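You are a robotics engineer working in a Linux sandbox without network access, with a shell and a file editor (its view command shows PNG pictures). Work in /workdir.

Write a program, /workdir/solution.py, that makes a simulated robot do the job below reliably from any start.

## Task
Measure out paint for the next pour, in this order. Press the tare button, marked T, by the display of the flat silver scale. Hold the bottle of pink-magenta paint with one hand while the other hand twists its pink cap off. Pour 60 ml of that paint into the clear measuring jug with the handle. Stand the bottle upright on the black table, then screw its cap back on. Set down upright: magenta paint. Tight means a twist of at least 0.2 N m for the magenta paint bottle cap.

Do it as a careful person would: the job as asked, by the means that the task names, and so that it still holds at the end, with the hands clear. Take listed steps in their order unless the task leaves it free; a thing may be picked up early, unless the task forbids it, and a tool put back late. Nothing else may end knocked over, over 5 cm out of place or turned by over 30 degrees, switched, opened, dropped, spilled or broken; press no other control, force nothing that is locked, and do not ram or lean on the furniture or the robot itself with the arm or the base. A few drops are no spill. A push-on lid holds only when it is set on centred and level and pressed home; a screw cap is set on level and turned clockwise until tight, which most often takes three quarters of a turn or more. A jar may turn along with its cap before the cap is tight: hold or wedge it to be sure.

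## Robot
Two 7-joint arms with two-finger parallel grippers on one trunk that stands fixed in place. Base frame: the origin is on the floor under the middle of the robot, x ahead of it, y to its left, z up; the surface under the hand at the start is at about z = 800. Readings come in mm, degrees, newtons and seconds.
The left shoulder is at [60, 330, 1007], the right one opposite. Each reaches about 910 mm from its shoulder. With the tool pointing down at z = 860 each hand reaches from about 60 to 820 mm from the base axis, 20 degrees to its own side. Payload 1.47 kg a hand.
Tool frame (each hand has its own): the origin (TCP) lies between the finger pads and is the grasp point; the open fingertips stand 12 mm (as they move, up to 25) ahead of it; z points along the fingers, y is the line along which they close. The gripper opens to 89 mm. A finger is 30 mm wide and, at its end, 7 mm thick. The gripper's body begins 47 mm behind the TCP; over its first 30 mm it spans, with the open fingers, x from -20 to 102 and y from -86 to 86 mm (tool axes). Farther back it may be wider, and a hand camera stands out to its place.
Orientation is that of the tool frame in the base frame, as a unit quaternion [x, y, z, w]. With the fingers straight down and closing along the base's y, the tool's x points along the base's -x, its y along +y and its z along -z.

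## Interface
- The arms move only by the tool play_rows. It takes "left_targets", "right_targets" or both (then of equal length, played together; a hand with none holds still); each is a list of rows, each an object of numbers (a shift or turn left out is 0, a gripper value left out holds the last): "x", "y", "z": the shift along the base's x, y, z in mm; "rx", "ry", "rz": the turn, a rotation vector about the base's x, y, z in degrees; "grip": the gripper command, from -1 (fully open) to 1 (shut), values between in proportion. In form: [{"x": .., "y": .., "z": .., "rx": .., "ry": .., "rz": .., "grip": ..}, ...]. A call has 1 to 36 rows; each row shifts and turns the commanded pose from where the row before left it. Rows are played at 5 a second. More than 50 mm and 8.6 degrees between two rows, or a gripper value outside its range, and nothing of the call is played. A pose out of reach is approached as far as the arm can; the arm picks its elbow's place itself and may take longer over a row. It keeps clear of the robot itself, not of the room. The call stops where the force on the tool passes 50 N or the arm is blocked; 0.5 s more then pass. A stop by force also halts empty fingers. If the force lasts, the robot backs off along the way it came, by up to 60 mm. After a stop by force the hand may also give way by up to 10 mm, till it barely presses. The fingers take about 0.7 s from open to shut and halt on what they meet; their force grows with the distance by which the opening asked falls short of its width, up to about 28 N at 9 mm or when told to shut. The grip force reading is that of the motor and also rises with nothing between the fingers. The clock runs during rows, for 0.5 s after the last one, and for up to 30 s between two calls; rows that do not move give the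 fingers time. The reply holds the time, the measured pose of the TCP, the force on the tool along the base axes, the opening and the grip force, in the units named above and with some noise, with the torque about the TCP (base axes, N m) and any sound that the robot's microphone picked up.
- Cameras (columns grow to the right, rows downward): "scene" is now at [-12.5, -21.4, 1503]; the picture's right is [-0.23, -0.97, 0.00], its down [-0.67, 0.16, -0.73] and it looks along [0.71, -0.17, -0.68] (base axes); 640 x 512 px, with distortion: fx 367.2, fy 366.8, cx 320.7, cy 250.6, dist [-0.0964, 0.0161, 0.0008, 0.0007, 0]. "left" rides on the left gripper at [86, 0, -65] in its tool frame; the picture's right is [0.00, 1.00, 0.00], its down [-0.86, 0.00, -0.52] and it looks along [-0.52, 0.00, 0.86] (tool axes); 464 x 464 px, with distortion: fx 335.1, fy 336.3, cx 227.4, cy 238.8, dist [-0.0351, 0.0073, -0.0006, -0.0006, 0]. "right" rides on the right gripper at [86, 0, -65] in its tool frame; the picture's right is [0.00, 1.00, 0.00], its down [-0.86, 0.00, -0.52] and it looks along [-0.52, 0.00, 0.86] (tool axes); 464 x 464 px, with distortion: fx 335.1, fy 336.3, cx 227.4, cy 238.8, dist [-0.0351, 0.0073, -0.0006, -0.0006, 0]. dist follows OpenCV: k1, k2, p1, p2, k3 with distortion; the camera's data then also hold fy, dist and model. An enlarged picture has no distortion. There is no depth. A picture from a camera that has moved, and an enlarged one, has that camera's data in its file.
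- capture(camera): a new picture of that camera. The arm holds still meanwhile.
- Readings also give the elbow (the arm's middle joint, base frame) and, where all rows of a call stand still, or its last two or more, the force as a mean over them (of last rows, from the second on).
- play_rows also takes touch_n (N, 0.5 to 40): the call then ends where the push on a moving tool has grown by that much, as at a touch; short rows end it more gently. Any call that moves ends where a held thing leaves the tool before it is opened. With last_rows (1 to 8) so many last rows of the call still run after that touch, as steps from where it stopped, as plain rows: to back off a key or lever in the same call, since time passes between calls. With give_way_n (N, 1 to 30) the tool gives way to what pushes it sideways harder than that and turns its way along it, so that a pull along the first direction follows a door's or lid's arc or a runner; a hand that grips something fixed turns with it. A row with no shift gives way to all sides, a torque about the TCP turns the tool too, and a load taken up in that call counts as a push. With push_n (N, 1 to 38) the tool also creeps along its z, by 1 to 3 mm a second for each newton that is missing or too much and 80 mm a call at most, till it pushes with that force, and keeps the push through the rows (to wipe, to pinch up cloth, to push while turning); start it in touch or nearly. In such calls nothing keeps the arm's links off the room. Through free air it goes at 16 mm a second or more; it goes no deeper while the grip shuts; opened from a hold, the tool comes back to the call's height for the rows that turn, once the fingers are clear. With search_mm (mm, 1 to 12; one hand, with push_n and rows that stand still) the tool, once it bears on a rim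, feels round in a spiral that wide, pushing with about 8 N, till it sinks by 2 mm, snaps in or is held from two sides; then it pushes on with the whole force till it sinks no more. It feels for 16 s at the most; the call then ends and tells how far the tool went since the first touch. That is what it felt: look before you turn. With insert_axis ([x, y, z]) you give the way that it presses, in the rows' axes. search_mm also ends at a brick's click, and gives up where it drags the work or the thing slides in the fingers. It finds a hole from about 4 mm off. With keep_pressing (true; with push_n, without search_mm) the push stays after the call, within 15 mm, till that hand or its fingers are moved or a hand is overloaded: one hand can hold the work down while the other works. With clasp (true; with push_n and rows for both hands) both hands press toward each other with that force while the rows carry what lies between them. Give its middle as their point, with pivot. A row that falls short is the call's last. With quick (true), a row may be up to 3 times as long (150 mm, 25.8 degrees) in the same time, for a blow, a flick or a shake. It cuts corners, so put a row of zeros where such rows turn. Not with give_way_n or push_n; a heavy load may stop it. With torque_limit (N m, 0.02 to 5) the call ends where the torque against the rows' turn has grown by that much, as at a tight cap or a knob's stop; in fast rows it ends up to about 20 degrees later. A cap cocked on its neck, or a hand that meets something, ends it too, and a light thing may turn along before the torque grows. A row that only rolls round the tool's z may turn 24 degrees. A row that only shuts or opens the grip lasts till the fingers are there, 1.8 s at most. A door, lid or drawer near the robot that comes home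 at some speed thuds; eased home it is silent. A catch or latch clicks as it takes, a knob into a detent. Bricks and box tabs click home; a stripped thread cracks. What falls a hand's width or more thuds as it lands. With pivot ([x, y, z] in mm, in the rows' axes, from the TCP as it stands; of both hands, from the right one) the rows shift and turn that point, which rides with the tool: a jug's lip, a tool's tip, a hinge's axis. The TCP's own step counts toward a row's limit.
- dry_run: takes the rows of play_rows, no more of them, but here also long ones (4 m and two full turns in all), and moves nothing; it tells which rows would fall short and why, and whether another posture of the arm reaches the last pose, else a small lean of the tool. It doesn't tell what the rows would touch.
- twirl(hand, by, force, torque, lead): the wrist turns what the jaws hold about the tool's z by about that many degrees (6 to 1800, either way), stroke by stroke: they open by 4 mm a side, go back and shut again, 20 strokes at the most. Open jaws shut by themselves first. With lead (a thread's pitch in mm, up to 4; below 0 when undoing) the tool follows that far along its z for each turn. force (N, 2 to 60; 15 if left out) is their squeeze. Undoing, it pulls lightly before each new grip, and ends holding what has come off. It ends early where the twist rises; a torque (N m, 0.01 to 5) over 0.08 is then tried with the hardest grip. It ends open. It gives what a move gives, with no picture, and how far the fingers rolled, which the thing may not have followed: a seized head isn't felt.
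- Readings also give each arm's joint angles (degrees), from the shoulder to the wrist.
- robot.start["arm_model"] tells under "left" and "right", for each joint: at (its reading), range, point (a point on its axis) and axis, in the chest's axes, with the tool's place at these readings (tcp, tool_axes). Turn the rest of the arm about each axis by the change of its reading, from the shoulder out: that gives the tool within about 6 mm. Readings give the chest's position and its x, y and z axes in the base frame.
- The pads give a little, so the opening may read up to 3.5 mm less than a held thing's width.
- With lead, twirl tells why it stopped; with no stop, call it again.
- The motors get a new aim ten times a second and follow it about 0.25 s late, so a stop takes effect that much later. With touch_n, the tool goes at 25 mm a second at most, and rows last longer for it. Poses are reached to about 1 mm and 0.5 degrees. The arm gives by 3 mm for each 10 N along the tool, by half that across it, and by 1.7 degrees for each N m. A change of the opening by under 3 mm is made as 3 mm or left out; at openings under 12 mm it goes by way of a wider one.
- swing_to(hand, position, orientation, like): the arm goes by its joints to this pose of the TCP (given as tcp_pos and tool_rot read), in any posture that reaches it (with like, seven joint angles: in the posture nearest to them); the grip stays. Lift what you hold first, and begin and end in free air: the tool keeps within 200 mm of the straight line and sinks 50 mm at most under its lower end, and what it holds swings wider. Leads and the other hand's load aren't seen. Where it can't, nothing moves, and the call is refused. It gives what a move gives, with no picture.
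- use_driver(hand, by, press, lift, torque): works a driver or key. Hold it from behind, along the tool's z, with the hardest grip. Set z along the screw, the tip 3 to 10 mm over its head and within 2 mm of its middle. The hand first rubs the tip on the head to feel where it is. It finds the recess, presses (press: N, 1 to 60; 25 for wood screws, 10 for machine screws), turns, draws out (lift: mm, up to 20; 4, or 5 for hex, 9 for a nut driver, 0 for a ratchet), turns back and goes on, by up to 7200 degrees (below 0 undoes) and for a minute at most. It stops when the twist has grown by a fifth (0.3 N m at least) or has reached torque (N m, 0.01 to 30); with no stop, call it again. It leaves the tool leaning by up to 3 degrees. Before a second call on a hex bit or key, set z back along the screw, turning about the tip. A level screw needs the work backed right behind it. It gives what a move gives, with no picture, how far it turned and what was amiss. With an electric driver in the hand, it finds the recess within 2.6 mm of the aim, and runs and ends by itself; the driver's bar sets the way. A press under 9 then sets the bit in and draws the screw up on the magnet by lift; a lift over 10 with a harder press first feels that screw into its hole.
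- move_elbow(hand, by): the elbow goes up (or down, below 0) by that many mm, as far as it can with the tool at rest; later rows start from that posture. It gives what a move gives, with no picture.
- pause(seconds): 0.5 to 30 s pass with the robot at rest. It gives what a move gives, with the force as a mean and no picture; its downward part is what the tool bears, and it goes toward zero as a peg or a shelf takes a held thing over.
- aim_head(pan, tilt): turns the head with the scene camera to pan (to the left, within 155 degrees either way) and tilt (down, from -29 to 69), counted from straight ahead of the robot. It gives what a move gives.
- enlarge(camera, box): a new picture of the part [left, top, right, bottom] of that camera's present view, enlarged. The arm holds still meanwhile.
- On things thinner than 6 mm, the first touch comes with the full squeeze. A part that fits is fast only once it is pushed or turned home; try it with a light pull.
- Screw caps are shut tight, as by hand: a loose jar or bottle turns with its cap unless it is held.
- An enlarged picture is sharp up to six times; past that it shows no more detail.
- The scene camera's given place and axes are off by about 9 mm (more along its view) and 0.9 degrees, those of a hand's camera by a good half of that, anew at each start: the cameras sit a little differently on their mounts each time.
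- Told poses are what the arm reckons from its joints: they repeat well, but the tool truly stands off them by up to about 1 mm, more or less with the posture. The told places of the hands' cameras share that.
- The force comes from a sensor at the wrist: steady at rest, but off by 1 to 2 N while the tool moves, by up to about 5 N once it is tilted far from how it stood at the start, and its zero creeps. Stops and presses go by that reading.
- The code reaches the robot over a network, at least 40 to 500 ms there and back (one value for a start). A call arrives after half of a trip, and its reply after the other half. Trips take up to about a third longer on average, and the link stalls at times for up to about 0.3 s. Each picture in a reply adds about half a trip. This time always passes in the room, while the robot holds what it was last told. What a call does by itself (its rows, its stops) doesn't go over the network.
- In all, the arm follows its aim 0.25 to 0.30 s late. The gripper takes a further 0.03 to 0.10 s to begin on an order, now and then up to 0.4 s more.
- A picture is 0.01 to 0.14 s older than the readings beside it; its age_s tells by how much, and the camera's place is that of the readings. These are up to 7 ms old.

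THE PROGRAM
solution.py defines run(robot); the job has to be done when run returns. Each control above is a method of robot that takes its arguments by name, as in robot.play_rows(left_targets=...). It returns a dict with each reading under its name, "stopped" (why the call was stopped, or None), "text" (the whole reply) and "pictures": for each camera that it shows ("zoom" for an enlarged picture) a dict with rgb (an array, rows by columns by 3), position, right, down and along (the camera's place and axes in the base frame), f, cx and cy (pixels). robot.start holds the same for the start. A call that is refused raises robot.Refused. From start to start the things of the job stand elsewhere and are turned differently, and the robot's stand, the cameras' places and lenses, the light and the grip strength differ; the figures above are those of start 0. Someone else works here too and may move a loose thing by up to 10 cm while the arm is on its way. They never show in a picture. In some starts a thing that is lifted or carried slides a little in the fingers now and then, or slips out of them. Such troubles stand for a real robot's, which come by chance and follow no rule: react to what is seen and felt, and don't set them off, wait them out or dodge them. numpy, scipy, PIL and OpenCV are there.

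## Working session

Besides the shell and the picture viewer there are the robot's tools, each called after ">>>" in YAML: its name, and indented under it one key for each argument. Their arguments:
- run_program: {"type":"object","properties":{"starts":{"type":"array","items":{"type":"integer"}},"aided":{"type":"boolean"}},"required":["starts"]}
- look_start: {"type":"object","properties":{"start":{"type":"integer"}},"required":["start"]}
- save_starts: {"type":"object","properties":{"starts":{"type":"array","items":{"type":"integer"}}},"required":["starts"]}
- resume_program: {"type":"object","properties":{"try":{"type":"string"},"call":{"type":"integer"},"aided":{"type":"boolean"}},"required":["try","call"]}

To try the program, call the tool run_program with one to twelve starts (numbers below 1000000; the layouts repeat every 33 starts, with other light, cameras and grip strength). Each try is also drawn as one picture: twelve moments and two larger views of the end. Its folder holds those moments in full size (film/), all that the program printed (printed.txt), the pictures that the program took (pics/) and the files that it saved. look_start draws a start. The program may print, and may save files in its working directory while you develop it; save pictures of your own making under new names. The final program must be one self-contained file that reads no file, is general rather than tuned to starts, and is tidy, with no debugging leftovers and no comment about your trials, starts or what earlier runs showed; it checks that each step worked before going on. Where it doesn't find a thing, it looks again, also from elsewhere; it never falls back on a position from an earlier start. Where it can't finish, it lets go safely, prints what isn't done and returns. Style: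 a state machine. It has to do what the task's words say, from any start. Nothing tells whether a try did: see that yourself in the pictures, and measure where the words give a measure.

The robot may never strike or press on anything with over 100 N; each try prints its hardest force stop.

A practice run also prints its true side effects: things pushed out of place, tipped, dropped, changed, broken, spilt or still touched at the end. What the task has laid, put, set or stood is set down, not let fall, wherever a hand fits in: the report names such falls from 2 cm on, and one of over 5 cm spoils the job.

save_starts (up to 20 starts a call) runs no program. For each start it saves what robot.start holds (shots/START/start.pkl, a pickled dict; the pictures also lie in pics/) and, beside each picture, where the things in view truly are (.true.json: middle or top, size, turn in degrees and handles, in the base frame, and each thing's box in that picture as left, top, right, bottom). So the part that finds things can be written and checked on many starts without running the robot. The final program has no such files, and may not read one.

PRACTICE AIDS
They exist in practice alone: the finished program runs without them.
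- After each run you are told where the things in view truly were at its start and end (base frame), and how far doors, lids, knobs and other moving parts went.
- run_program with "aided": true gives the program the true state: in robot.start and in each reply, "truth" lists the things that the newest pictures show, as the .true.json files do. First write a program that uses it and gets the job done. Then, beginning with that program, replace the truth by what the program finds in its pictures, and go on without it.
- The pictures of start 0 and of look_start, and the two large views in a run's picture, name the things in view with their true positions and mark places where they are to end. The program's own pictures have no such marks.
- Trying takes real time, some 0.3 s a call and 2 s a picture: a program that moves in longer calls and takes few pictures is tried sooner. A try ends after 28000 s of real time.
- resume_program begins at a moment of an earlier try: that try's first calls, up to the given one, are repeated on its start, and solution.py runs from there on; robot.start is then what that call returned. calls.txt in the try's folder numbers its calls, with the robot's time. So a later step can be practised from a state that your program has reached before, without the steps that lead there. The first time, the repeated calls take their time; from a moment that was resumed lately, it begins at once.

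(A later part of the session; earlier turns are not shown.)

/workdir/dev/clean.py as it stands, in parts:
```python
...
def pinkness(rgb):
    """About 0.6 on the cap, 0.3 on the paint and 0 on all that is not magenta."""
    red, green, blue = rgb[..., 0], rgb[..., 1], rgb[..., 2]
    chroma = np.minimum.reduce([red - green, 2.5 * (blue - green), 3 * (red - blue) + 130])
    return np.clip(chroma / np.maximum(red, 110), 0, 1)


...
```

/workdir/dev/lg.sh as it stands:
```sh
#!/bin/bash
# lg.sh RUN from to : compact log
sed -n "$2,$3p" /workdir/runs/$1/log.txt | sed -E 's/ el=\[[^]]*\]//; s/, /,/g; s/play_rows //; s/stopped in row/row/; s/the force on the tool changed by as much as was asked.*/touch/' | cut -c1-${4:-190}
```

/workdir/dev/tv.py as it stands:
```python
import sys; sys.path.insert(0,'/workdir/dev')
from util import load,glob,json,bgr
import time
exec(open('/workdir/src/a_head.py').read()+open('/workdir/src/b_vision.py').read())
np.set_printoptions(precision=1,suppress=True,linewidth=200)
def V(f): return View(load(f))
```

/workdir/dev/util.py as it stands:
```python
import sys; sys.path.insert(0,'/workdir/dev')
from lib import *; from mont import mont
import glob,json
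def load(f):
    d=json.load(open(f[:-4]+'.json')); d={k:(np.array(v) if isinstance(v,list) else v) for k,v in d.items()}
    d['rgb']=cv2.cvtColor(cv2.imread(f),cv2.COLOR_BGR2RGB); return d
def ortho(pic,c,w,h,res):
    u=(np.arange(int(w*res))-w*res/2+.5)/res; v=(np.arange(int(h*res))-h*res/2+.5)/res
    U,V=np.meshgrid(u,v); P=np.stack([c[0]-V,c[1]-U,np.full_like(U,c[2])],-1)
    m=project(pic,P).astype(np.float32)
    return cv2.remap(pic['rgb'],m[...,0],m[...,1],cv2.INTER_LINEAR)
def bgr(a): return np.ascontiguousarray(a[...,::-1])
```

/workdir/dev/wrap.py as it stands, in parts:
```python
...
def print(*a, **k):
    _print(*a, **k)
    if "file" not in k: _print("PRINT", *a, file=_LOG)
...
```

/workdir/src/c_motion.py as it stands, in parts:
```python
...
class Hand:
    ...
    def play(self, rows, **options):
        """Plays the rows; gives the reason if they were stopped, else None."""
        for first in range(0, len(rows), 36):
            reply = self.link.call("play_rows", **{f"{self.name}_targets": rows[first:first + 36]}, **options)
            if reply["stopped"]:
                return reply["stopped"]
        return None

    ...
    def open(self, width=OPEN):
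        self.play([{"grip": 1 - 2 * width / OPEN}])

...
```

>>> run_program:
  starts: [0,2,10,1,3,6]
  aided: true

```text
start 0: the program ran to its end; ended at 369 s after 249 calls; force stops 0; side effects: none; picture: runs/016_start0/film.png
truly, at the start (base frame, mm): scale tare button middle [394.0, -485.0, 819.0], slid to -0.0 (shut 0.0, open 2.0); magenta paint bottle middle [563.0, -130.0, 867.0], turned 144.0 degrees; measuring jug middle [498.0, -445.0, 890.0], turned -90.0 degrees; painting table middle [700.0, 400.0, 400.0], turned -90.0 degrees; aqua stirring stick middle [541.0, 62.0, 853.0], turned -107.0 degrees; magenta paint bottle cap middle [563.0, -130.0, 931.0], turned 144.0 degrees; aqua paint cup middle [545.0, 73.0, 840.0], turned -90.0 degrees; blue stirring stick middle [629.0, 117.0, 856.0], turned -35.0 degrees; blue paint cup middle [612.0, 124.0, 840.0], turned -90.0 degrees; painting spatula middle [581.0, 222.0, 810.0], turned -169.0 degrees; teal stirring stick middle [695.0, 73.0, 853.0], turned -77.0 degrees
truly, at the end (base frame, mm): scale tare button middle [394.0, -485.0, 819.0], slid to -0.0 (shut 0.0, open 2.0); magenta paint bottle middle [370.0, 27.0, 867.0], turned 145.0 degrees; measuring jug middle [498.0, -445.0, 890.0], turned -90.0 degrees; painting table middle [700.0, 400.0, 400.0], turned -90.0 degrees; magenta paint bottle cap middle [370.0, 27.0, 931.0], turned 127.0 degrees; aqua stirring stick middle [541.0, 62.0, 853.0], turned -107.0 degrees; aqua paint cup middle [545.0, 73.0, 840.0], turned -90.0 degrees; blue stirring stick middle [629.0, 117.0, 856.0], turned -35.0 degrees; blue paint cup middle [612.0, 124.0, 840.0], turned -90.0 degrees; painting spatula middle [581.0,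 222.0, 810.0], turned -169.0 degrees; teal stirring stick middle [695.0, 73.0, 853.0], turned -77.0 degrees; teal paint cup middle [693.0, 84.0, 840.0], turned -90.0 degrees; plastic paint spreader middle [670.0, -130.0, 804.0], turned -20.0 degrees
truly, parts that move: scale tare button slides from 0 (shut) to 2 (open) mm: -0 at the start, -0 to 0.9 on the way, -0 at the end; torch gas knob turns from 0 (shut) to 90 (open) degrees: 0 at the start, 0 to 0 on the way, 0 at the end; torch igniter slides from 0 (shut) to 5 (open) mm: -0 at the start, -0 to -0 on the way, -0 at the end
The scale shows 61 g of paint.
rise [1. 2. 2. 2. 1. 2. 2. 2. 2.]
The job is done.

start 2: the program ran to its end; ended at 414 s after 273 calls; force stops 0; side effects: none; picture: runs/016_start2/film.png
truly, at the start (base frame, mm): scale tare button middle [444.0, -535.0, 819.0], slid to -0.0 (shut 0.0, open 2.0); magenta paint bottle middle [499.0, -52.0, 867.0], turned 0.0 degrees; measuring jug middle [548.0, -495.0, 890.0], turned -90.0 degrees; painting table middle [750.0, 350.0, 400.0], turned -90.0 degrees; magenta paint bottle cap middle [499.0, -52.0, 931.0], turned 0.0 degrees; aqua stirring stick middle [591.0, 12.0, 853.0], turned -107.0 degrees; aqua paint cup middle [595.0, 23.0, 840.0], turned -90.0 degrees
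truly, at the end (base frame, mm): scale tare button middle [444.0, -535.0, 819.0], slid to -0.0 (shut 0.0, open 2.0); magenta paint bottle middle [419.0, -25.0, 867.0], turned 1.0 degrees; measuring jug middle [548.0, -495.0, 890.0], turned -90.0 degrees; painting table middle [750.0, 350.0, 400.0], turned -90.0 degrees; scale middle [530.0, -480.0, 809.0], turned -90.0 degrees; magenta paint bottle cap middle [419.0, -25.0, 931.0], turned 1.0 degrees
truly, parts that move: scale tare button slides from 0 (shut) to 2 (open) mm: -0 at the start, -0 to 1.3 on the way, -0 at the end
hold bottle: the bottle isn't at its place
hold bottle: the bottle isn't at its place
hold bottle: the bottle isn't at its place
hold bottle: the bottle isn't at its place
hold bottle: the bottle isn't at its place
hold bottle: the bottle isn't at its place
find bottle: it was tried too often
Not done: twist the cap off; pour the paint; stand the bottle on the table; screw the cap back on

start 10: the program ran to its end; ended at 358 s after 276 calls; force stops 0; side effects: none; picture: runs/016_start10/film.png
truly, at the start (base frame, mm): scale tare button middle [444.0, -535.0, 819.0], slid to -0.0 (shut 0.0, open 2.0); magenta paint bottle middle [446.0, -316.0, 867.0], turned -180.0 degrees; measuring jug middle [548.0, -495.0, 890.0], turned -90.0 degrees; painting table middle [750.0, 350.0, 400.0], turned -90.0 degrees; magenta paint bottle cap middle [446.0, -316.0, 931.0], turned -180.0 degrees; aqua stirring stick middle [591.0, 12.0, 853.0], turned -107.0 degrees; aqua paint cup middle [595.0, 23.0, 840.0], turned -90.0 degrees
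truly, at the end (base frame, mm): scale tare button middle [444.0, -535.0, 819.0], slid to -0.0 (shut 0.0, open 2.0); magenta paint bottle middle [421.0, -27.0, 867.0], turned 174.0 degrees; measuring jug middle [548.0, -495.0, 890.0], turned -90.0 degrees; painting table middle [750.0, 350.0, 400.0], turned -90.0 degrees; magenta paint bottle cap middle [421.0, -27.0, 931.0], turned 156.0 degrees; aqua stirring stick middle [591.0, 12.0, 853.0], turned -107.0 degrees; aqua paint cup middle [595.0, 23.0, 840.0], turned -90.0 degrees; blue stirring stick middle [679.0, 67.0, 856.0], turned -35.0 degrees; blue paint cup middle [662.0, 74.0, 840.0], turned -90.0 degrees; painting spatula middle [631.0, 172.0, 810.0], turned -169.0 degrees; teal stirring stick middle [745.0, 23.0, 853.0], turned -77.0 degrees; teal paint cup middle [743.0, 34.0, 840.0], turned -90.0 degrees; plastic paint spreader middle [720.0, -180.0, 804.0], turned -20.0 degrees
truly, parts that move: scale tare button slides from 0 (shut) to 2 (open) mm: -0 at the start, -0 to 1.2 on the way, -0 at the end; torch gas knob turns from 0 (shut) to 90 (open) degrees: 0 at the start, 0 to 0 on the way, 0 at the end
The scale shows 59 g of paint.
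rise [-1.  0.  0. -1.  0.  0.  0.  0.  0.]
The job is done.

start 1: the program ran to its end; ended at 435 s after 328 calls; force stops 0; side effects: none; picture: runs/016_start1/film.png
truly, at the start (base frame, mm): scale tare button middle [394.0, -485.0, 819.0], slid to -0.0 (shut 0.0, open 2.0); magenta paint bottle middle [305.0, 21.0, 867.0], turned 167.0 degrees; measuring jug middle [498.0, -445.0, 890.0], turned -90.0 degrees; painting table middle [700.0, 400.0, 400.0], turned -90.0 degrees; magenta paint bottle cap middle [305.0, 21.0, 931.0], turned 167.0 degrees
truly, at the end (base frame, mm): scale tare button middle [394.0, -485.0, 819.0], slid to -0.0 (shut 0.0, open 2.0); magenta paint bottle middle [371.0, 26.0, 867.0], turned 174.0 degrees; measuring jug middle [498.0, -445.0, 890.0], turned -90.0 degrees; painting table middle [700.0, 400.0, 400.0], turned -90.0 degrees; magenta paint bottle cap middle [302.0, -34.0, 807.0], turned -124.0 degrees; aqua stirring stick middle [541.0, 62.0, 853.0], turned -107.0 degrees; aqua paint cup middle [545.0, 73.0, 840.0], turned -90.0 degrees; blue stirring stick middle [629.0, 117.0, 856.0], turned -35.0 degrees; blue paint cup middle [612.0, 124.0, 840.0], turned -90.0 degrees; painting spatula middle [581.0, 222.0, 810.0], turned -169.0 degrees; teal paint cup middle [693.0, 84.0, 840.0], turned -90.0 degrees
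truly, parts that move: scale tare button slides from 0 (shut) to 2 (open) mm: -0 at the start, -0 to 1.1 on the way, -0 at the end
The scale shows 62 g of paint.
check cap: the cap isn't on the neck
pick cap up: the cap isn't where it was laid
pick cap up: the cap wasn't between the fingers
pick cap up: the cap wasn't between the fingers
pick cap up: the cap wasn't between the fingers
pick cap up: the cap wasn't between the fingers
pick cap up: it was tried too often
Not done: screw the cap back on

start 3: the program ran to its end; ended at 637 s after 319 calls; force stops 0; side effects: bottle magenta/cap tipped; picture: runs/016_start3/film.png
truly, at the start (base frame, mm): scale tare button middle [394.0, -485.0, 819.0], slid to -0.0 (shut 0.0, open 2.0); magenta paint bottle middle [386.0, -290.0, 867.0], turned -61.0 degrees; measuring jug middle [498.0, -445.0, 890.0], turned -90.0 degrees; painting table middle [700.0, 400.0, 400.0], turned -90.0 degrees; magenta paint bottle cap middle [386.0, -290.0, 931.0], turned -61.0 degrees; aqua stirring stick middle [541.0, 62.0, 853.0], turned -107.0 degrees; aqua paint cup middle [545.0, 73.0, 840.0], turned -90.0 degrees
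truly, at the end (base frame, mm): scale tare button middle [394.0, -485.0, 819.0], slid to -0.0 (shut 0.0, open 2.0); magenta paint bottle middle [371.0, 25.0, 867.0], turned -65.0 degrees; measuring jug middle [498.0, -445.0, 890.0], turned -90.0 degrees; painting table middle [700.0, 400.0, 400.0], turned -90.0 degrees; magenta paint bottle cap middle [371.0, 24.0, 942.0], turned 5.0 degrees; aqua stirring stick middle [541.0, 62.0, 853.0], turned -107.0 degrees; aqua paint cup middle [545.0, 73.0, 840.0], turned -90.0 degrees; blue paint cup middle [612.0, 124.0, 840.0], turned -90.0 degrees; painting spatula middle [581.0, 222.0, 810.0], turned -169.0 degrees; teal paint cup middle [693.0, 84.0, 840.0], turned -90.0 degrees; pale blue stirring stick middle [689.0, 167.0, 853.0], turned -66.0 degrees; plastic paint spreader middle [670.0, -130.0, 804.0], turned -20.0 degrees; pale blue paint cup middle [684.0, 177.0, 840.0], turned -90.0 degrees
truly, parts that move: scale tare button slides from 0 (shut) to 2 (open) mm: -0 at the start, -0 to 1.2 on the way, -0 at the end
The scale shows 62 g of paint.
check cap: the cap isn't on the neck
pick cap up: the cap isn't where it was laid
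check cap: the cap still turns
check cap: the cap still turns
check cap: the cap still turns
check cap: the cap still turns
check cap: the cap still turns
check cap: it was tried too often
Not done: screw the cap back on

start 6: the program ran to its end; ended at 492 s after 281 calls; force stops 0; side effects: none; picture: runs/016_start6/film.png
truly, at the start (base frame, mm): scale tare button middle [394.0, -435.0, 819.0], slid to -0.0 (shut 0.0, open 2.0); magenta paint bottle middle [467.0, -225.0, 867.0], turned -143.0 degrees; measuring jug middle [498.0, -395.0, 890.0], turned -90.0 degrees; painting table middle [700.0, 450.0, 400.0], turned -90.0 degrees; magenta paint bottle cap middle [467.0, -225.0, 931.0], turned -143.0 degrees; aqua stirring stick middle [541.0, 112.0, 853.0], turned -107.0 degrees; aqua paint cup middle [545.0, 123.0, 840.0], turned -90.0 degrees; scale middle [480.0, -380.0, 809.0], turned -90.0 degrees; blue stirring stick middle [629.0, 167.0, 856.0], turned -35.0 degrees; blue paint cup middle [612.0, 174.0, 840.0], turned -90.0 degrees
truly, at the end (base frame, mm): scale tare button middle [394.0, -435.0, 819.0], slid to -0.0 (shut 0.0, open 2.0); magenta paint bottle middle [367.0, 78.0, 867.0], turned -155.0 degrees; measuring jug middle [498.0, -395.0, 890.0], turned -90.0 degrees; painting table middle [700.0, 450.0, 400.0], turned -90.0 degrees; magenta paint bottle cap middle [367.0, 78.0, 931.0], turned -132.0 degrees; aqua stirring stick middle [541.0, 112.0, 853.0], turned -107.0 degrees; aqua paint cup middle [545.0, 123.0, 840.0], turned -90.0 degrees; blue stirring stick middle [629.0, 167.0, 856.0], turned -35.0 degrees; blue paint cup middle [612.0, 174.0, 840.0], turned -90.0 degrees; painting spatula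 middle [581.0, 272.0, 810.0], turned -169.0 degrees; teal stirring stick middle [695.0, 123.0, 853.0], turned -77.0 degrees; teal paint cup middle [693.0, 134.0, 840.0], turned -90.0 degrees
truly, parts that move: scale tare button slides from 0 (shut) to 2 (open) mm: -0 at the start, -0 to 1.1 on the way, -0 at the end; torch gas knob turns from 0 (shut) to 90 (open) degrees: 0 at the start, 0 to 0 on the way, 0 at the end; torch igniter slides from 0 (shut) to 5 (open) mm: -0 at the start, -0 to -0 on the way, -0 at the end
The scale shows 60 g of paint.
check cap: the cap still turns
check cap: the cap still turns
rise [3. 3. 3. 3. 4. 3. 4. 3. 4.]
The job is done.
```

```bash
cd /workdir; for s in 0 10 1 3 6; do echo == $s; n=$(grep -n "regrip_bottle" runs/016_start$s/log.txt | tail -1 | cut -d: -f1); sed -n "$n,\$p" runs/016_start$s/log.txt | grep -E "LOCATE|screw_cap_on|check_cap|shut|PRINT|find_cap" | grep -v -E "move_exactly|>open" | sed -E 's/ el=\[[^]]*\]//; s/, /,/g; s/play_rows //; s/stopped in row/row/; s/the force on the tool changed by as much as was asked.*/touch/; s/ q=\[[^]]*\]//' | head -24 | cut -c1-220; done
```

```text
== 0
205 t=262.9 regrip_bottle>close_on_bottle>shut R p=[370.2,24.2,857.9] w=51.5 F=[1.5,0.4,-0.7] [tle [370.0,27.0,868.0] tilt 0] [cap [329.0,193.0,807.0] tilt 0]
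      find_cap -> [325.6 187.  815. ]
      find_cap -> [329.9 187.7 815. ]
      find_cap -> [333.  191.8 815. ]
   LOCATE -> [326.8 193.1 815. ]
      find_cap -> [333.4 192.4 817. ]
225 t=287.7 pick_cap_up>take_cap>shut L p=[327.3,192.8,827.9] w=37.5 F=[0.1,0.0,-0.2] [tle [370.0,27.0,868.0] tilt 0] [cap [327.0,193.0,808.0] tilt 0]
226 t=287.7 screw_cap_on>cap_in_hand capture [tle [370.0,27.0,868.0] tilt 0] [cap [327.0,193.0,808.0] tilt 0]
      find_cap -> [330.5 198.9 814.9]
227 t=290.2 screw_cap_on L p=[327.0,192.6,984.1] w=37.5 F=[0.1,0.2,-0.5] [tle [370.0,27.0,868.0] tilt 0] [cap [327.0,193.0,964.0] tilt 0]
228 t=292.5 screw_cap_on L p=[368.4,27.3,983.8] w=37.5 F=[-0.2,0.1,-0.5] [tle [370.0,27.0,868.0] tilt 0] [cap [368.0,28.0,964.0] tilt 0]
230 t=293.4 screw_cap_on>cap_in_hand capture [tle [370.0,27.0,868.0] tilt 0] [cap [368.0,28.0,964.0] tilt 1]
      find_cap -> [372.2  33.5 971.1]
231 t=297.8 screw_cap_on L p=[368.3,27.7,962.9] w=37.5 F=[0.0,0.4,0.2] STOP row 17 (left hand): touch
232 t=336.9 screw_cap_on>twirl twirl L p=[369.7,27.6,959.3] w=56.5 F=[-0.1,0.1,-0.4] STOP the twist at the wrist rose to the torque asked for | fingers rolled: 383.0 [tle [369.0,27.0,868.0] tilt 0] [cap [369.0,27.0,931.0
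238 t=342.9 check_cap>shut L p=[368.3,27.8,949.2] w=37.5 F=[1.3,2.2,0.2] [tle [369.0,27.0,868.0] tilt 0] [cap [369.0,27.0,931.0] tilt 0]
239 t=355.2 check_cap>twirl twirl L p=[369.4,28.0,949.6] w=56.8 F=[0.0,0.3,-0.1] STOP the twist at the wrist rose to the torque asked for | fingers rolled: 1.0 [tle [370.0,27.0,868.0] tilt 0] [cap [370.0,27.0,931.0] tilt
241 t=357.4 check_cap>go_to_height L p=[369.0,28.4,1010.1] w=56.8 F=[0.1,0.1,-0.2] [tle [370.0,27.0,868.0] tilt 0] [cap [370.0,27.0,931.0] tilt 0]
242 t=357.4 check_cap capture [tle [370.0,27.0,868.0] tilt 0] [cap [370.0,27.0,931.0] tilt 0]
PRINT rise [1. 2. 2. 2. 1. 2. 2. 2. 2.]
      find_cap -> [369.1  23.8 938. ]
PRINT The job is done.
== 10
234 t=258.0 regrip_bottle>close_on_bottle>shut R p=[420.7,-28.2,858.6] w=52.4 F=[0.0,-0.3,-0.5] [tle [420.0,-26.0,868.0] tilt 0] [cap [380.0,144.0,807.0] tilt 0]
      find_cap -> [378.1 142.8 815. ]
      find_cap -> [377.8 142.1 815. ]
      find_cap -> [379.6 142.1 815. ]
   LOCATE -> [379.  143.2 815. ]
      find_cap -> [379.8 141.  817. ]
253 t=279.4 pick_cap_up>take_cap>shut L p=[378.8,142.8,828.0] w=38.0 F=[-0.3,-0.2,0.1] [tle [420.0,-26.0,868.0] tilt 0] [cap [379.0,144.0,808.0] tilt 0]
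254 t=279.4 screw_cap_on>cap_in_hand capture [tle [420.0,-26.0,868.0] tilt 0] [cap [379.0,144.0,808.0] tilt 0]
      find_cap -> [377.7 142.6 815. ]
255 t=281.5 screw_cap_on L p=[379.1,143.1,985.0] w=38.0 F=[-0.1,-0.4,-0.2] [tle [420.0,-26.0,868.0] tilt 0] [cap [379.0,144.0,965.0] tilt 0]
256 t=284.3 screw_cap_on L p=[419.2,-25.8,983.9] w=38.0 F=[-0.1,0.0,0.1] [tle [420.0,-26.0,868.0] tilt 0] [cap [419.0,-25.0,963.0] tilt 0]
260 t=286.8 screw_cap_on>cap_in_hand capture [tle [420.0,-26.0,868.0] tilt 0] [cap [419.0,-25.0,963.0] tilt 1]
      find_cap -> [418.4 -26.7 970.9]
261 t=291.1 screw_cap_on L p=[419.7,-26.0,962.7] w=38.0 F=[-0.3,-0.3,0.3] STOP row 18 (left hand): touch
262 t=329.8 screw_cap_on>twirl twirl L p=[420.3,-25.5,959.1] w=56.4 F=[-0.2,0.0,0.0] STOP the twist at the wrist rose to the torque asked for | fingers rolled: 378.0 [tle [420.0,-27.0,868.0] tilt 0] [cap [420.0,-27.0,931
265 t=333.1 check_cap>shut L p=[419.5,-26.3,949.0] w=38.0 F=[1.3,1.7,-0.1] [tle [420.0,-27.0,868.0] tilt 0] [cap [420.0,-27.0,931.0] tilt 0]
266 t=345.5 check_cap>twirl twirl L p=[420.8,-26.1,949.5] w=56.8 F=[-0.1,-0.4,0.2] STOP the twist at the wrist rose to the torque asked for | fingers rolled: 1.0 [tle [420.0,-27.0,868.0] tilt 0] [cap [420.0,-27.0,931.0] 
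268 t=347.5 check_cap>go_to_height L p=[420.3,-25.7,1009.5] w=56.8 F=[-0.2,-0.4,-0.3] [tle [420.0,-27.0,868.0] tilt 0] [cap [420.0,-27.0,931.0] tilt 0]
269 t=347.5 check_cap capture [tle [420.0,-27.0,868.0] tilt 0] [cap [420.0,-27.0,931.0] tilt 0]
PRINT rise [-1.  0.  0. -1.  0.  0.  0.  0.  0.]
      find_cap -> [421.2 -27.  938. ]
PRINT The job is done.
== 1
213 t=273.6 regrip_bottle>close_on_bottle>shut R p=[368.2,22.3,857.8] w=52.8 F=[-2.4,-1.7,2.9] [tle [368.0,23.0,868.0] tilt 0] [cap [330.0,194.0,807.0] tilt 0]
      find_cap -> [322.9 193.4 815. ]
      find_cap -> [325.5 190.5 815. ]
      find_cap -> [330.2 189.7 815. ]
   LOCATE -> [328.3 195.3 815. ]
      find_cap -> [330.3 188.5 817. ]
232 t=297.7 pick_cap_up>take_cap>shut L p=[328.3,196.1,827.5] w=37.2 F=[0.1,0.1,0.1] [tle [369.0,23.0,868.0] tilt 0] [cap [329.0,194.0,808.0] tilt 0]
233 t=297.7 screw_cap_on>cap_in_hand capture [tle [369.0,23.0,868.0] tilt 0] [cap [329.0,194.0,808.0] tilt 0]
      find_cap -> [328.8 190.1 814.5]
234 t=300.2 screw_cap_on L p=[327.8,196.0,985.3] w=37.2 F=[0.2,0.0,0.0] [tle [369.0,23.0,868.0] tilt 0] [cap [328.0,194.0,965.0] tilt 0]
235 t=302.5 screw_cap_on L p=[369.4,23.5,983.0] w=37.2 F=[0.1,0.0,0.1] [tle [369.0,23.0,868.0] tilt 0] [cap [370.0,21.0,963.0] tilt 0]
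238 t=304.4 screw_cap_on>cap_in_hand capture [tle [369.0,23.0,868.0] tilt 0] [cap [369.0,22.0,964.0] tilt 0]
      find_cap -> [369.1  18.  970.9]
239 t=308.9 screw_cap_on L p=[368.5,23.7,962.6] w=37.2 F=[0.4,0.1,0.5] STOP row 18 (left hand): touch
240 t=330.0 screw_cap_on>twirl twirl L p=[368.4,24.6,959.3] w=0.0 F=[0.3,0.1,0.4] STOP the grip shut on nothing | fingers rolled: 120.0 [tle [368.0,23.0,868.0] tilt 0] [cap [302.0,-34.0,807.0] tilt 0]
246 t=336.4 check_cap>shut L p=[368.3,23.4,948.9] w=31.2 F=[0.1,-0.7,-0.3] [tle [369.0,23.0,868.0] tilt 0] [cap [302.0,-34.0,807.0] tilt 0]
248 t=339.6 check_cap>go_to_height L p=[368.7,23.5,1010.5] w=57.6 F=[0.2,0.0,0.0] [tle [369.0,23.0,868.0] tilt 0] [cap [302.0,-34.0,807.0] tilt 0]
PRINT check cap: the cap isn't on the neck
      find_cap -> None
      find_cap -> None
      find_cap -> None
   LOCATE -> None
      find_cap -> [304.4 -46.  815. ]
PRINT pick cap up: the cap isn't where it was laid
== 3
216 t=270.3 regrip_bottle>close_on_bottle>shut R p=[371.3,24.3,858.1] w=51.5 F=[-0.4,-1.2,-1.0] [tle [371.0,25.0,868.0] tilt 0] [cap [329.0,195.0,807.0] tilt 0]
      find_cap -> [331.9 194.3 815. ]
      find_cap -> [330.2 196.  815. ]
      find_cap -> [329.6 194.3 815. ]
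   LOCATE -> [330.6 193.4 815. ]
      find_cap -> [330.4 192.2 817. ]
233 t=291.9 pick_cap_up>take_cap>shut L p=[329.9,193.9,828.0] w=37.2 F=[0.0,-0.2,0.5] [tle [371.0,25.0,868.0] tilt 0] [cap [330.0,196.0,808.0] tilt 0]
234 t=291.9 screw_cap_on>cap_in_hand capture [tle [371.0,25.0,868.0] tilt 0] [cap [330.0,196.0,808.0] tilt 0]
      find_cap -> [330.5 191.2 815. ]
235 t=294.4 screw_cap_on L p=[329.7,193.5,983.7] w=37.2 F=[0.0,0.4,0.3] [tle [371.0,25.0,868.0] tilt 0] [cap [329.0,195.0,964.0] tilt 0]
236 t=296.7 screw_cap_on L p=[372.8,21.9,983.5] w=37.2 F=[0.4,0.3,0.7] [tle [371.0,25.0,868.0] tilt 0] [cap [373.0,24.0,963.0] tilt 0]
241 t=300.2 screw_cap_on>cap_in_hand capture [tle [371.0,25.0,868.0] tilt 0] [cap [373.0,25.0,963.0] tilt 0]
      find_cap -> [373.2  20.8 970. ]
242 t=304.5 screw_cap_on L p=[372.9,23.0,962.8] w=37.2 F=[0.0,0.2,0.6] STOP row 16 (left hand): touch
243 t=324.9 screw_cap_on>twirl twirl L p=[373.1,22.7,960.1] w=0.0 F=[0.2,0.0,0.1] STOP the grip shut on nothing | fingers rolled: 120.0 [tle [371.0,25.0,868.0] tilt 0] [cap [580.0,-22.0,807.0] tilt 180]
247 t=329.4 check_cap>shut L p=[373.1,23.1,949.1] w=30.7 F=[0.5,0.3,0.5] [tle [371.0,24.0,868.0] tilt 0] [cap [580.0,-22.0,807.0] tilt 180]
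249 t=332.0 check_cap>go_to_height L p=[372.3,22.8,1010.8] w=57.7 F=[-0.1,-0.2,-0.2] [tle [371.0,25.0,868.0] tilt 0] [cap [580.0,-22.0,807.0] tilt 180]
PRINT check cap: the cap isn't on the neck
      find_cap -> None
      find_cap -> None
      find_cap -> None
   LOCATE -> None
      find_cap -> [576.5 -16.  815. ]
PRINT pick cap up: the cap isn't where it was laid
== 6
227 t=276.6 regrip_bottle>close_on_bottle>shut R p=[368.1,73.9,858.4] w=53.6 F=[1.3,0.1,-1.4] [tle [368.0,76.0,868.0] tilt 0] [cap [328.0,245.0,807.0] tilt 0]
      find_cap -> [334.  243.4 815. ]
      find_cap -> [330.9 247.1 815. ]
      find_cap -> [328.5 247.9 815. ]
   LOCATE -> [328.8 243.  815. ]
      find_cap -> [328.7 246.4 817. ]
246 t=299.9 pick_cap_up>take_cap>shut L p=[329.1,243.2,827.3] w=37.7 F=[0.0,-0.3,-0.1] [tle [368.0,76.0,868.0] tilt 0] [cap [329.0,245.0,808.0] tilt 0]
247 t=299.9 screw_cap_on>cap_in_hand capture [tle [368.0,76.0,868.0] tilt 0] [cap [329.0,245.0,808.0] tilt 0]
      find_cap -> [328.8 249.6 814.3]
248 t=302.3 screw_cap_on L p=[328.4,243.0,984.6] w=37.7 F=[-0.3,-0.3,0.0] [tle [368.0,76.0,868.0] tilt 0] [cap [328.0,245.0,965.0] tilt 0]
249 t=305.2 screw_cap_on L p=[369.5,75.2,984.6] w=37.7 F=[-0.2,0.1,-0.1] [tle [368.0,76.0,868.0] tilt 0] [cap [370.0,77.0,965.0] tilt 0]
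254 t=309.5 screw_cap_on>cap_in_hand capture [tle [368.0,76.0,868.0] tilt 0] [cap [368.0,75.0,964.0] tilt 0]
      find_cap -> [367.3  79.5 970.4]
255 t=314.0 screw_cap_on L p=[368.2,73.3,962.2] w=37.7 F=[-0.4,0.1,0.0] STOP row 18 (left hand): touch
256 t=380.7 screw_cap_on>twirl twirl L p=[367.1,76.9,965.9] w=56.4 F=[-0.2,-0.7,0.0] | fingers rolled: 1020.0 [tle [368.0,76.0,868.0] tilt 0] [cap [365.0,78.0,936.0] tilt 27]
262 t=387.0 check_cap>shut L p=[369.6,74.7,948.7] w=38.7 F=[1.0,1.8,0.3] [tle [368.0,75.0,868.0] tilt 0] [cap [364.0,77.0,936.0] tilt 27]
263 t=426.9 check_cap>twirl twirl L p=[366.9,76.0,951.4] w=57.7 F=[0.1,-0.3,0.0] | fingers rolled: 360.0 [tle [368.0,76.0,868.0] tilt 0] [cap [363.0,79.0,937.0] tilt 35]
PRINT check cap: the cap still turns
266 t=430.1 check_cap>shut L p=[368.4,74.2,949.6] w=38.5 F=[0.3,-0.6,0.3] [tle [368.0,76.0,868.0] tilt 0] [cap [369.0,75.0,940.0] tilt 13]
267 t=459.9 check_cap>twirl twirl L p=[368.1,75.3,945.7] w=56.7 F=[0.2,-0.6,-0.3] | fingers rolled: 360.0 [tle [368.0,76.0,868.0] tilt 0] [cap [368.0,76.0,932.0] tilt 0]
PRINT check cap: the cap still turns
270 t=463.6 check_cap>shut L p=[368.6,74.6,948.9] w=37.7 F=[0.2,0.4,-0.1] [tle [368.0,76.0,868.0] tilt 0] [cap [368.0,76.0,932.0] tilt 0]
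271 t=479.2 check_cap>twirl twirl L p=[367.2,75.9,948.6] w=56.7 F=[0.5,-0.1,0.2] STOP the twist at the wrist rose to the torque asked for | fingers rolled: 83.0 [tle [368.0,78.0,868.0] tilt 0] [cap [368.0,78.0,931.0] til
273 t=481.4 check_cap>go_to_height L p=[367.3,75.8,1010.4] w=56.7 F=[0.5,-0.6,0.0] [tle [368.0,78.0,868.0] tilt 0] [cap [368.0,78.0,931.0] tilt 0]
```

```bash
cd /workdir; n=$(grep -n "hold_bottle" runs/016_start2/log.txt | head -1 | cut -d: -f1); dev/lg.sh 016_start2 $n $((n+22)) 200; grep -n "find_foot" runs/016_start*/log.txt; sed -n 236,244p runs/016_start3/calls.txt | cut -c1-200; grep -E "capture" runs/016_start2/calls.txt | head -20 | cut -c1-100; ls runs/016_start2/pics | grep right.png | head -20 | tr '\n' ' '
```

```text
60 t=80.7 hold_bottle>go_to_height R p=[418.3,-24.4,1119.9] w=88.8 F=[-0.4,0.2,0.0] q=[95,-1,-54,92,-1,88,-149] [tle [419.0,-25.0,867.0] tilt 0] [cap [419.0,-25.0,931.0] tilt 0]
61 t=83.3 hold_bottle>swing swing_to R p=[428.5,-86.0,1120.5] w=88.8 F=[-0.1,0.1,0.0] q=[12,-5,-13,130,82,98,-126] [tle [419.0,-25.0,867.0] tilt 0] [cap [419.0,-25.0,931.0] tilt 0]
62 t=85.0 hold_bottle R p=[429.4,-85.7,992.1] w=88.8 F=[0.1,0.0,-0.1] q=[11,11,-12,133,82,99,-145] [tle [419.0,-25.0,867.0] tilt 0] [cap [419.0,-25.0,931.0] tilt 0]
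63 t=85.0 hold_bottle capture [tle [419.0,-25.0,867.0] tilt 0] [cap [419.0,-25.0,931.0] tilt 0]
      find_cap -> [420.7 -26.5 938. ]
64 t=93.3 hold_bottle>feel_towards R p=[429.1,-85.9,884.3] w=88.8 F=[-0.1,0.0,0.2] q=[10,28,-11,130,83,98,-158] [tle [419.0,-25.0,867.0] tilt 0] [cap [419.0,-25.0,931.0] tilt 0]
65 t=95.8 hold_bottle>feel_towards R p=[429.2,-86.1,857.6] w=88.8 F=[0.2,0.3,0.3] q=[9,33,-10,128,83,98,-161] [tle [419.0,-25.0,867.0] tilt 0] [cap [419.0,-25.0,931.0] tilt 0]
66 t=96.8 hold_bottle>move_exactly R p=[429.0,-86.1,857.7] w=88.8 F=[0.2,0.3,0.4] q=[9,33,-10,128,83,98,-161] [tle [419.0,-25.0,867.0] tilt 0] [cap [419.0,-25.0,931.0] tilt 0]
67 t=96.8 hold_bottle capture [tle [419.0,-25.0,867.0] tilt 0] [cap [419.0,-25.0,931.0] tilt 0]
      find_foot -> None
68 t=98.2 hold_bottle>release_bottle>stand_bottle R p=[429.0,-86.1,857.7] w=88.8 F=[0.2,0.0,0.3] q=[9,33,-10,128,83,98,-161] [tle [419.0,-25.0,867.0] tilt 0] [cap [419.0,-25.0,931.0] tilt 0]
69 t=99.2 hold_bottle>release_bottle>stand_bottle R p=[428.3,-85.5,857.6] w=88.8 F=[-0.1,0.0,0.0] q=[9,33,-10,129,83,98,-162] [tle [419.0,-25.0,867.0] tilt 0] [cap [419.0,-25.0,931.0] tilt 0]
70 t=100.2 hold_bottle>release_bottle>open R p=[428.4,-85.6,857.7] w=88.8 F=[0.2,0.1,0.3] q=[9,33,-10,129,83,98,-162] [tle [419.0,-25.0,867.0] tilt 0] [cap [419.0,-25.0,931.0] tilt 0]
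71 t=102.8 hold_bottle>release_bottle>go_to_height R p=[428.3,-86.1,1120.2] w=88.8 F=[0.1,-0.2,0.1] q=[9,-5,-10,131,83,98,-126] [tle [419.0,-25.0,867.0] tilt 0] [cap [419.0,-25.0,931.0] tilt 0]
72 t=106.2 hold_bottle>park>swing swing_to R p=[300.1,-520.0,1130.0] w=88.8 F=[-0.2,0.2,-0.2] q=[57,-67,-40,114,-42,119,-145] [tle [419.0,-25.0,867.0] tilt 0] [cap [419.0,-25.0,931.0] tilt 0]
PRINT hold bottle: the bottle isn't at its place
73 t=107.4 find_bottle>survey aim_head [tle [419.0,-25.0,867.0] tilt 0] [cap [419.0,-25.0,931.0] tilt 0]
74 t=107.4 find_bottle>survey capture [tle [419.0,-25.0,867.0] tilt 0] [cap [419.0,-25.0,931.0] tilt 0]
      find_cap -> [427.4 -10.7 938. ]
75 t=111.7 fetch_bottle R p=[427.5,-10.2,1119.6] w=88.8 F=[-0.4,0.3,-0.1] q=[82,4,-43,88,3,89,-121] [tle [419.0,-25.0,867.0] tilt 0] [cap [419.0,-25.0,931.0] tilt 0]
76 t=113.1 fetch_bottle>locate R p=[427.2,-11.1,1011.0] w=88.8 F=[-0.2,-0.1,0.2] q=[81,2,-41,107,2,71,-120] [tle [419.0,-25.0,867.0] tilt 0] [cap [419.0,-25.0,931.0] tilt 0]
77 t=114.9 fetch_bottle>locate>face R p=[427.1,-11.2,1010.5] w=88.8 F=[-0.2,-0.3,0.1] q=[79,2,-39,108,2,71,-60] [tle [419.0,-25.0,867.0] tilt 0] [cap [419.0,-25.0,931.0] tilt 0]
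78 t=114.9 fetch_bottle>locate capture [tle [419.0,-25.0,867.0] tilt 0] [cap [419.0,-25.0,931.0] tilt 0]
runs/016_start0/log.txt:82:      find_foot -> [366.4  18.7 802. ]
runs/016_start0/log.txt:273:      find_foot -> [367.5  20.9 802. ]
runs/016_start0/log.txt:276:      find_foot -> [367.5  20.9 802. ]
runs/016_start1/log.txt:84:      find_foot -> [370.9  18.3 802. ]
runs/016_start1/log.txt:283:      find_foot -> [371.   17.5 802. ]
runs/016_start10/log.txt:83:      find_foot -> [419.  -27.7 802. ]
runs/016_start10/log.txt:313:      find_foot -> [420.2 -27.8 802. ]
runs/016_start2/log.txt:85:      find_foot -> None
runs/016_start2/log.txt:137:      find_foot -> None
runs/016_start2/log.txt:184:      find_foot -> None
runs/016_start2/log.txt:231:      find_foot -> None
runs/016_start2/log.txt:280:      find_foot -> None
runs/016_start2/log.txt:327:      find_foot -> None
runs/016_start3/log.txt:88:      find_foot -> [371.7  26.9 802. ]
runs/016_start3/log.txt:285:      find_foot -> [373.4  27.5 802. ]
runs/016_start6/log.txt:87:      find_foot -> [371.5  67.7 802. ]
runs/016_start6/log.txt:302:      find_foot -> [371.6  68.9 802. ]
236 296.7 s play_rows
237 297.6 s play_rows
238 298.5 s play_rows
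239 299.4 s play_rows
240 300.2 s play_rows
241 300.4 s capture
242 304.5 s play_rows
243 324.9 s twirl
244 326.3 s play_rows
4 4.7 s capture
9 11.2 s capture
11 13.2 s capture
13 15.0 s capture
31 41.9 s capture
35 49.3 s capture
37 51.5 s capture
39 53.2 s capture
45 58.7 s capture
63 85.2 s capture
67 97.0 s capture
74 107.7 s capture
78 115.1 s capture
80 117.1 s capture
82 118.8 s capture
87 123.3 s capture
103 146.4 s capture
110 161.3 s capture
117 171.8 s capture
121 179.2 s capture
000_right.png 010_right.png 012_right.png 014_right.png 042_right.png 044_right.png 047_right.png 054_right.png 076_right.png 081_right.png 095_right.png 097_right.png 099_right.png 105_right.png 124_right.png 132_right.png 144_right.png 147_right.png 149_right.png 152_right.png 
```

```bash
cd /workdir/dev; cat > t7.py <<'E'
from tv import *
a=[];b=[]
for s in (2,0,1,10,3,6):
  for f in sorted(glob.glob(f'/workdir/runs/016_start{s}/pics/*_right.png')):
    j=json.load(open(f.replace('.png','.json')))
    v=V(f)
    if abs(v.origin[2]-944)<3:
      print(f)
      a.append(cv2.resize(v.rgb[...,::-1].astype(np.uint8),(300,300)))
      b.append(cv2.resize(cv2.applyColorMap((pinkness(v.rgb)*400).clip(0,255).astype(np.uint8),cv2.COLORMAP_JET),(300,300)))
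      break
cv2.imwrite('m.jpg',np.vstack([np.hstack(a),np.hstack(b)]))
E
python3 t7.py
```

```text
/workdir/runs/016_start2/pics/081_right.png
/workdir/runs/016_start0/pics/077_right.png
/workdir/runs/016_start1/pics/078_right.png
/workdir/runs/016_start10/pics/078_right.png
/workdir/runs/016_start3/pics/086_right.png
/workdir/runs/016_start6/pics/082_right.png
```

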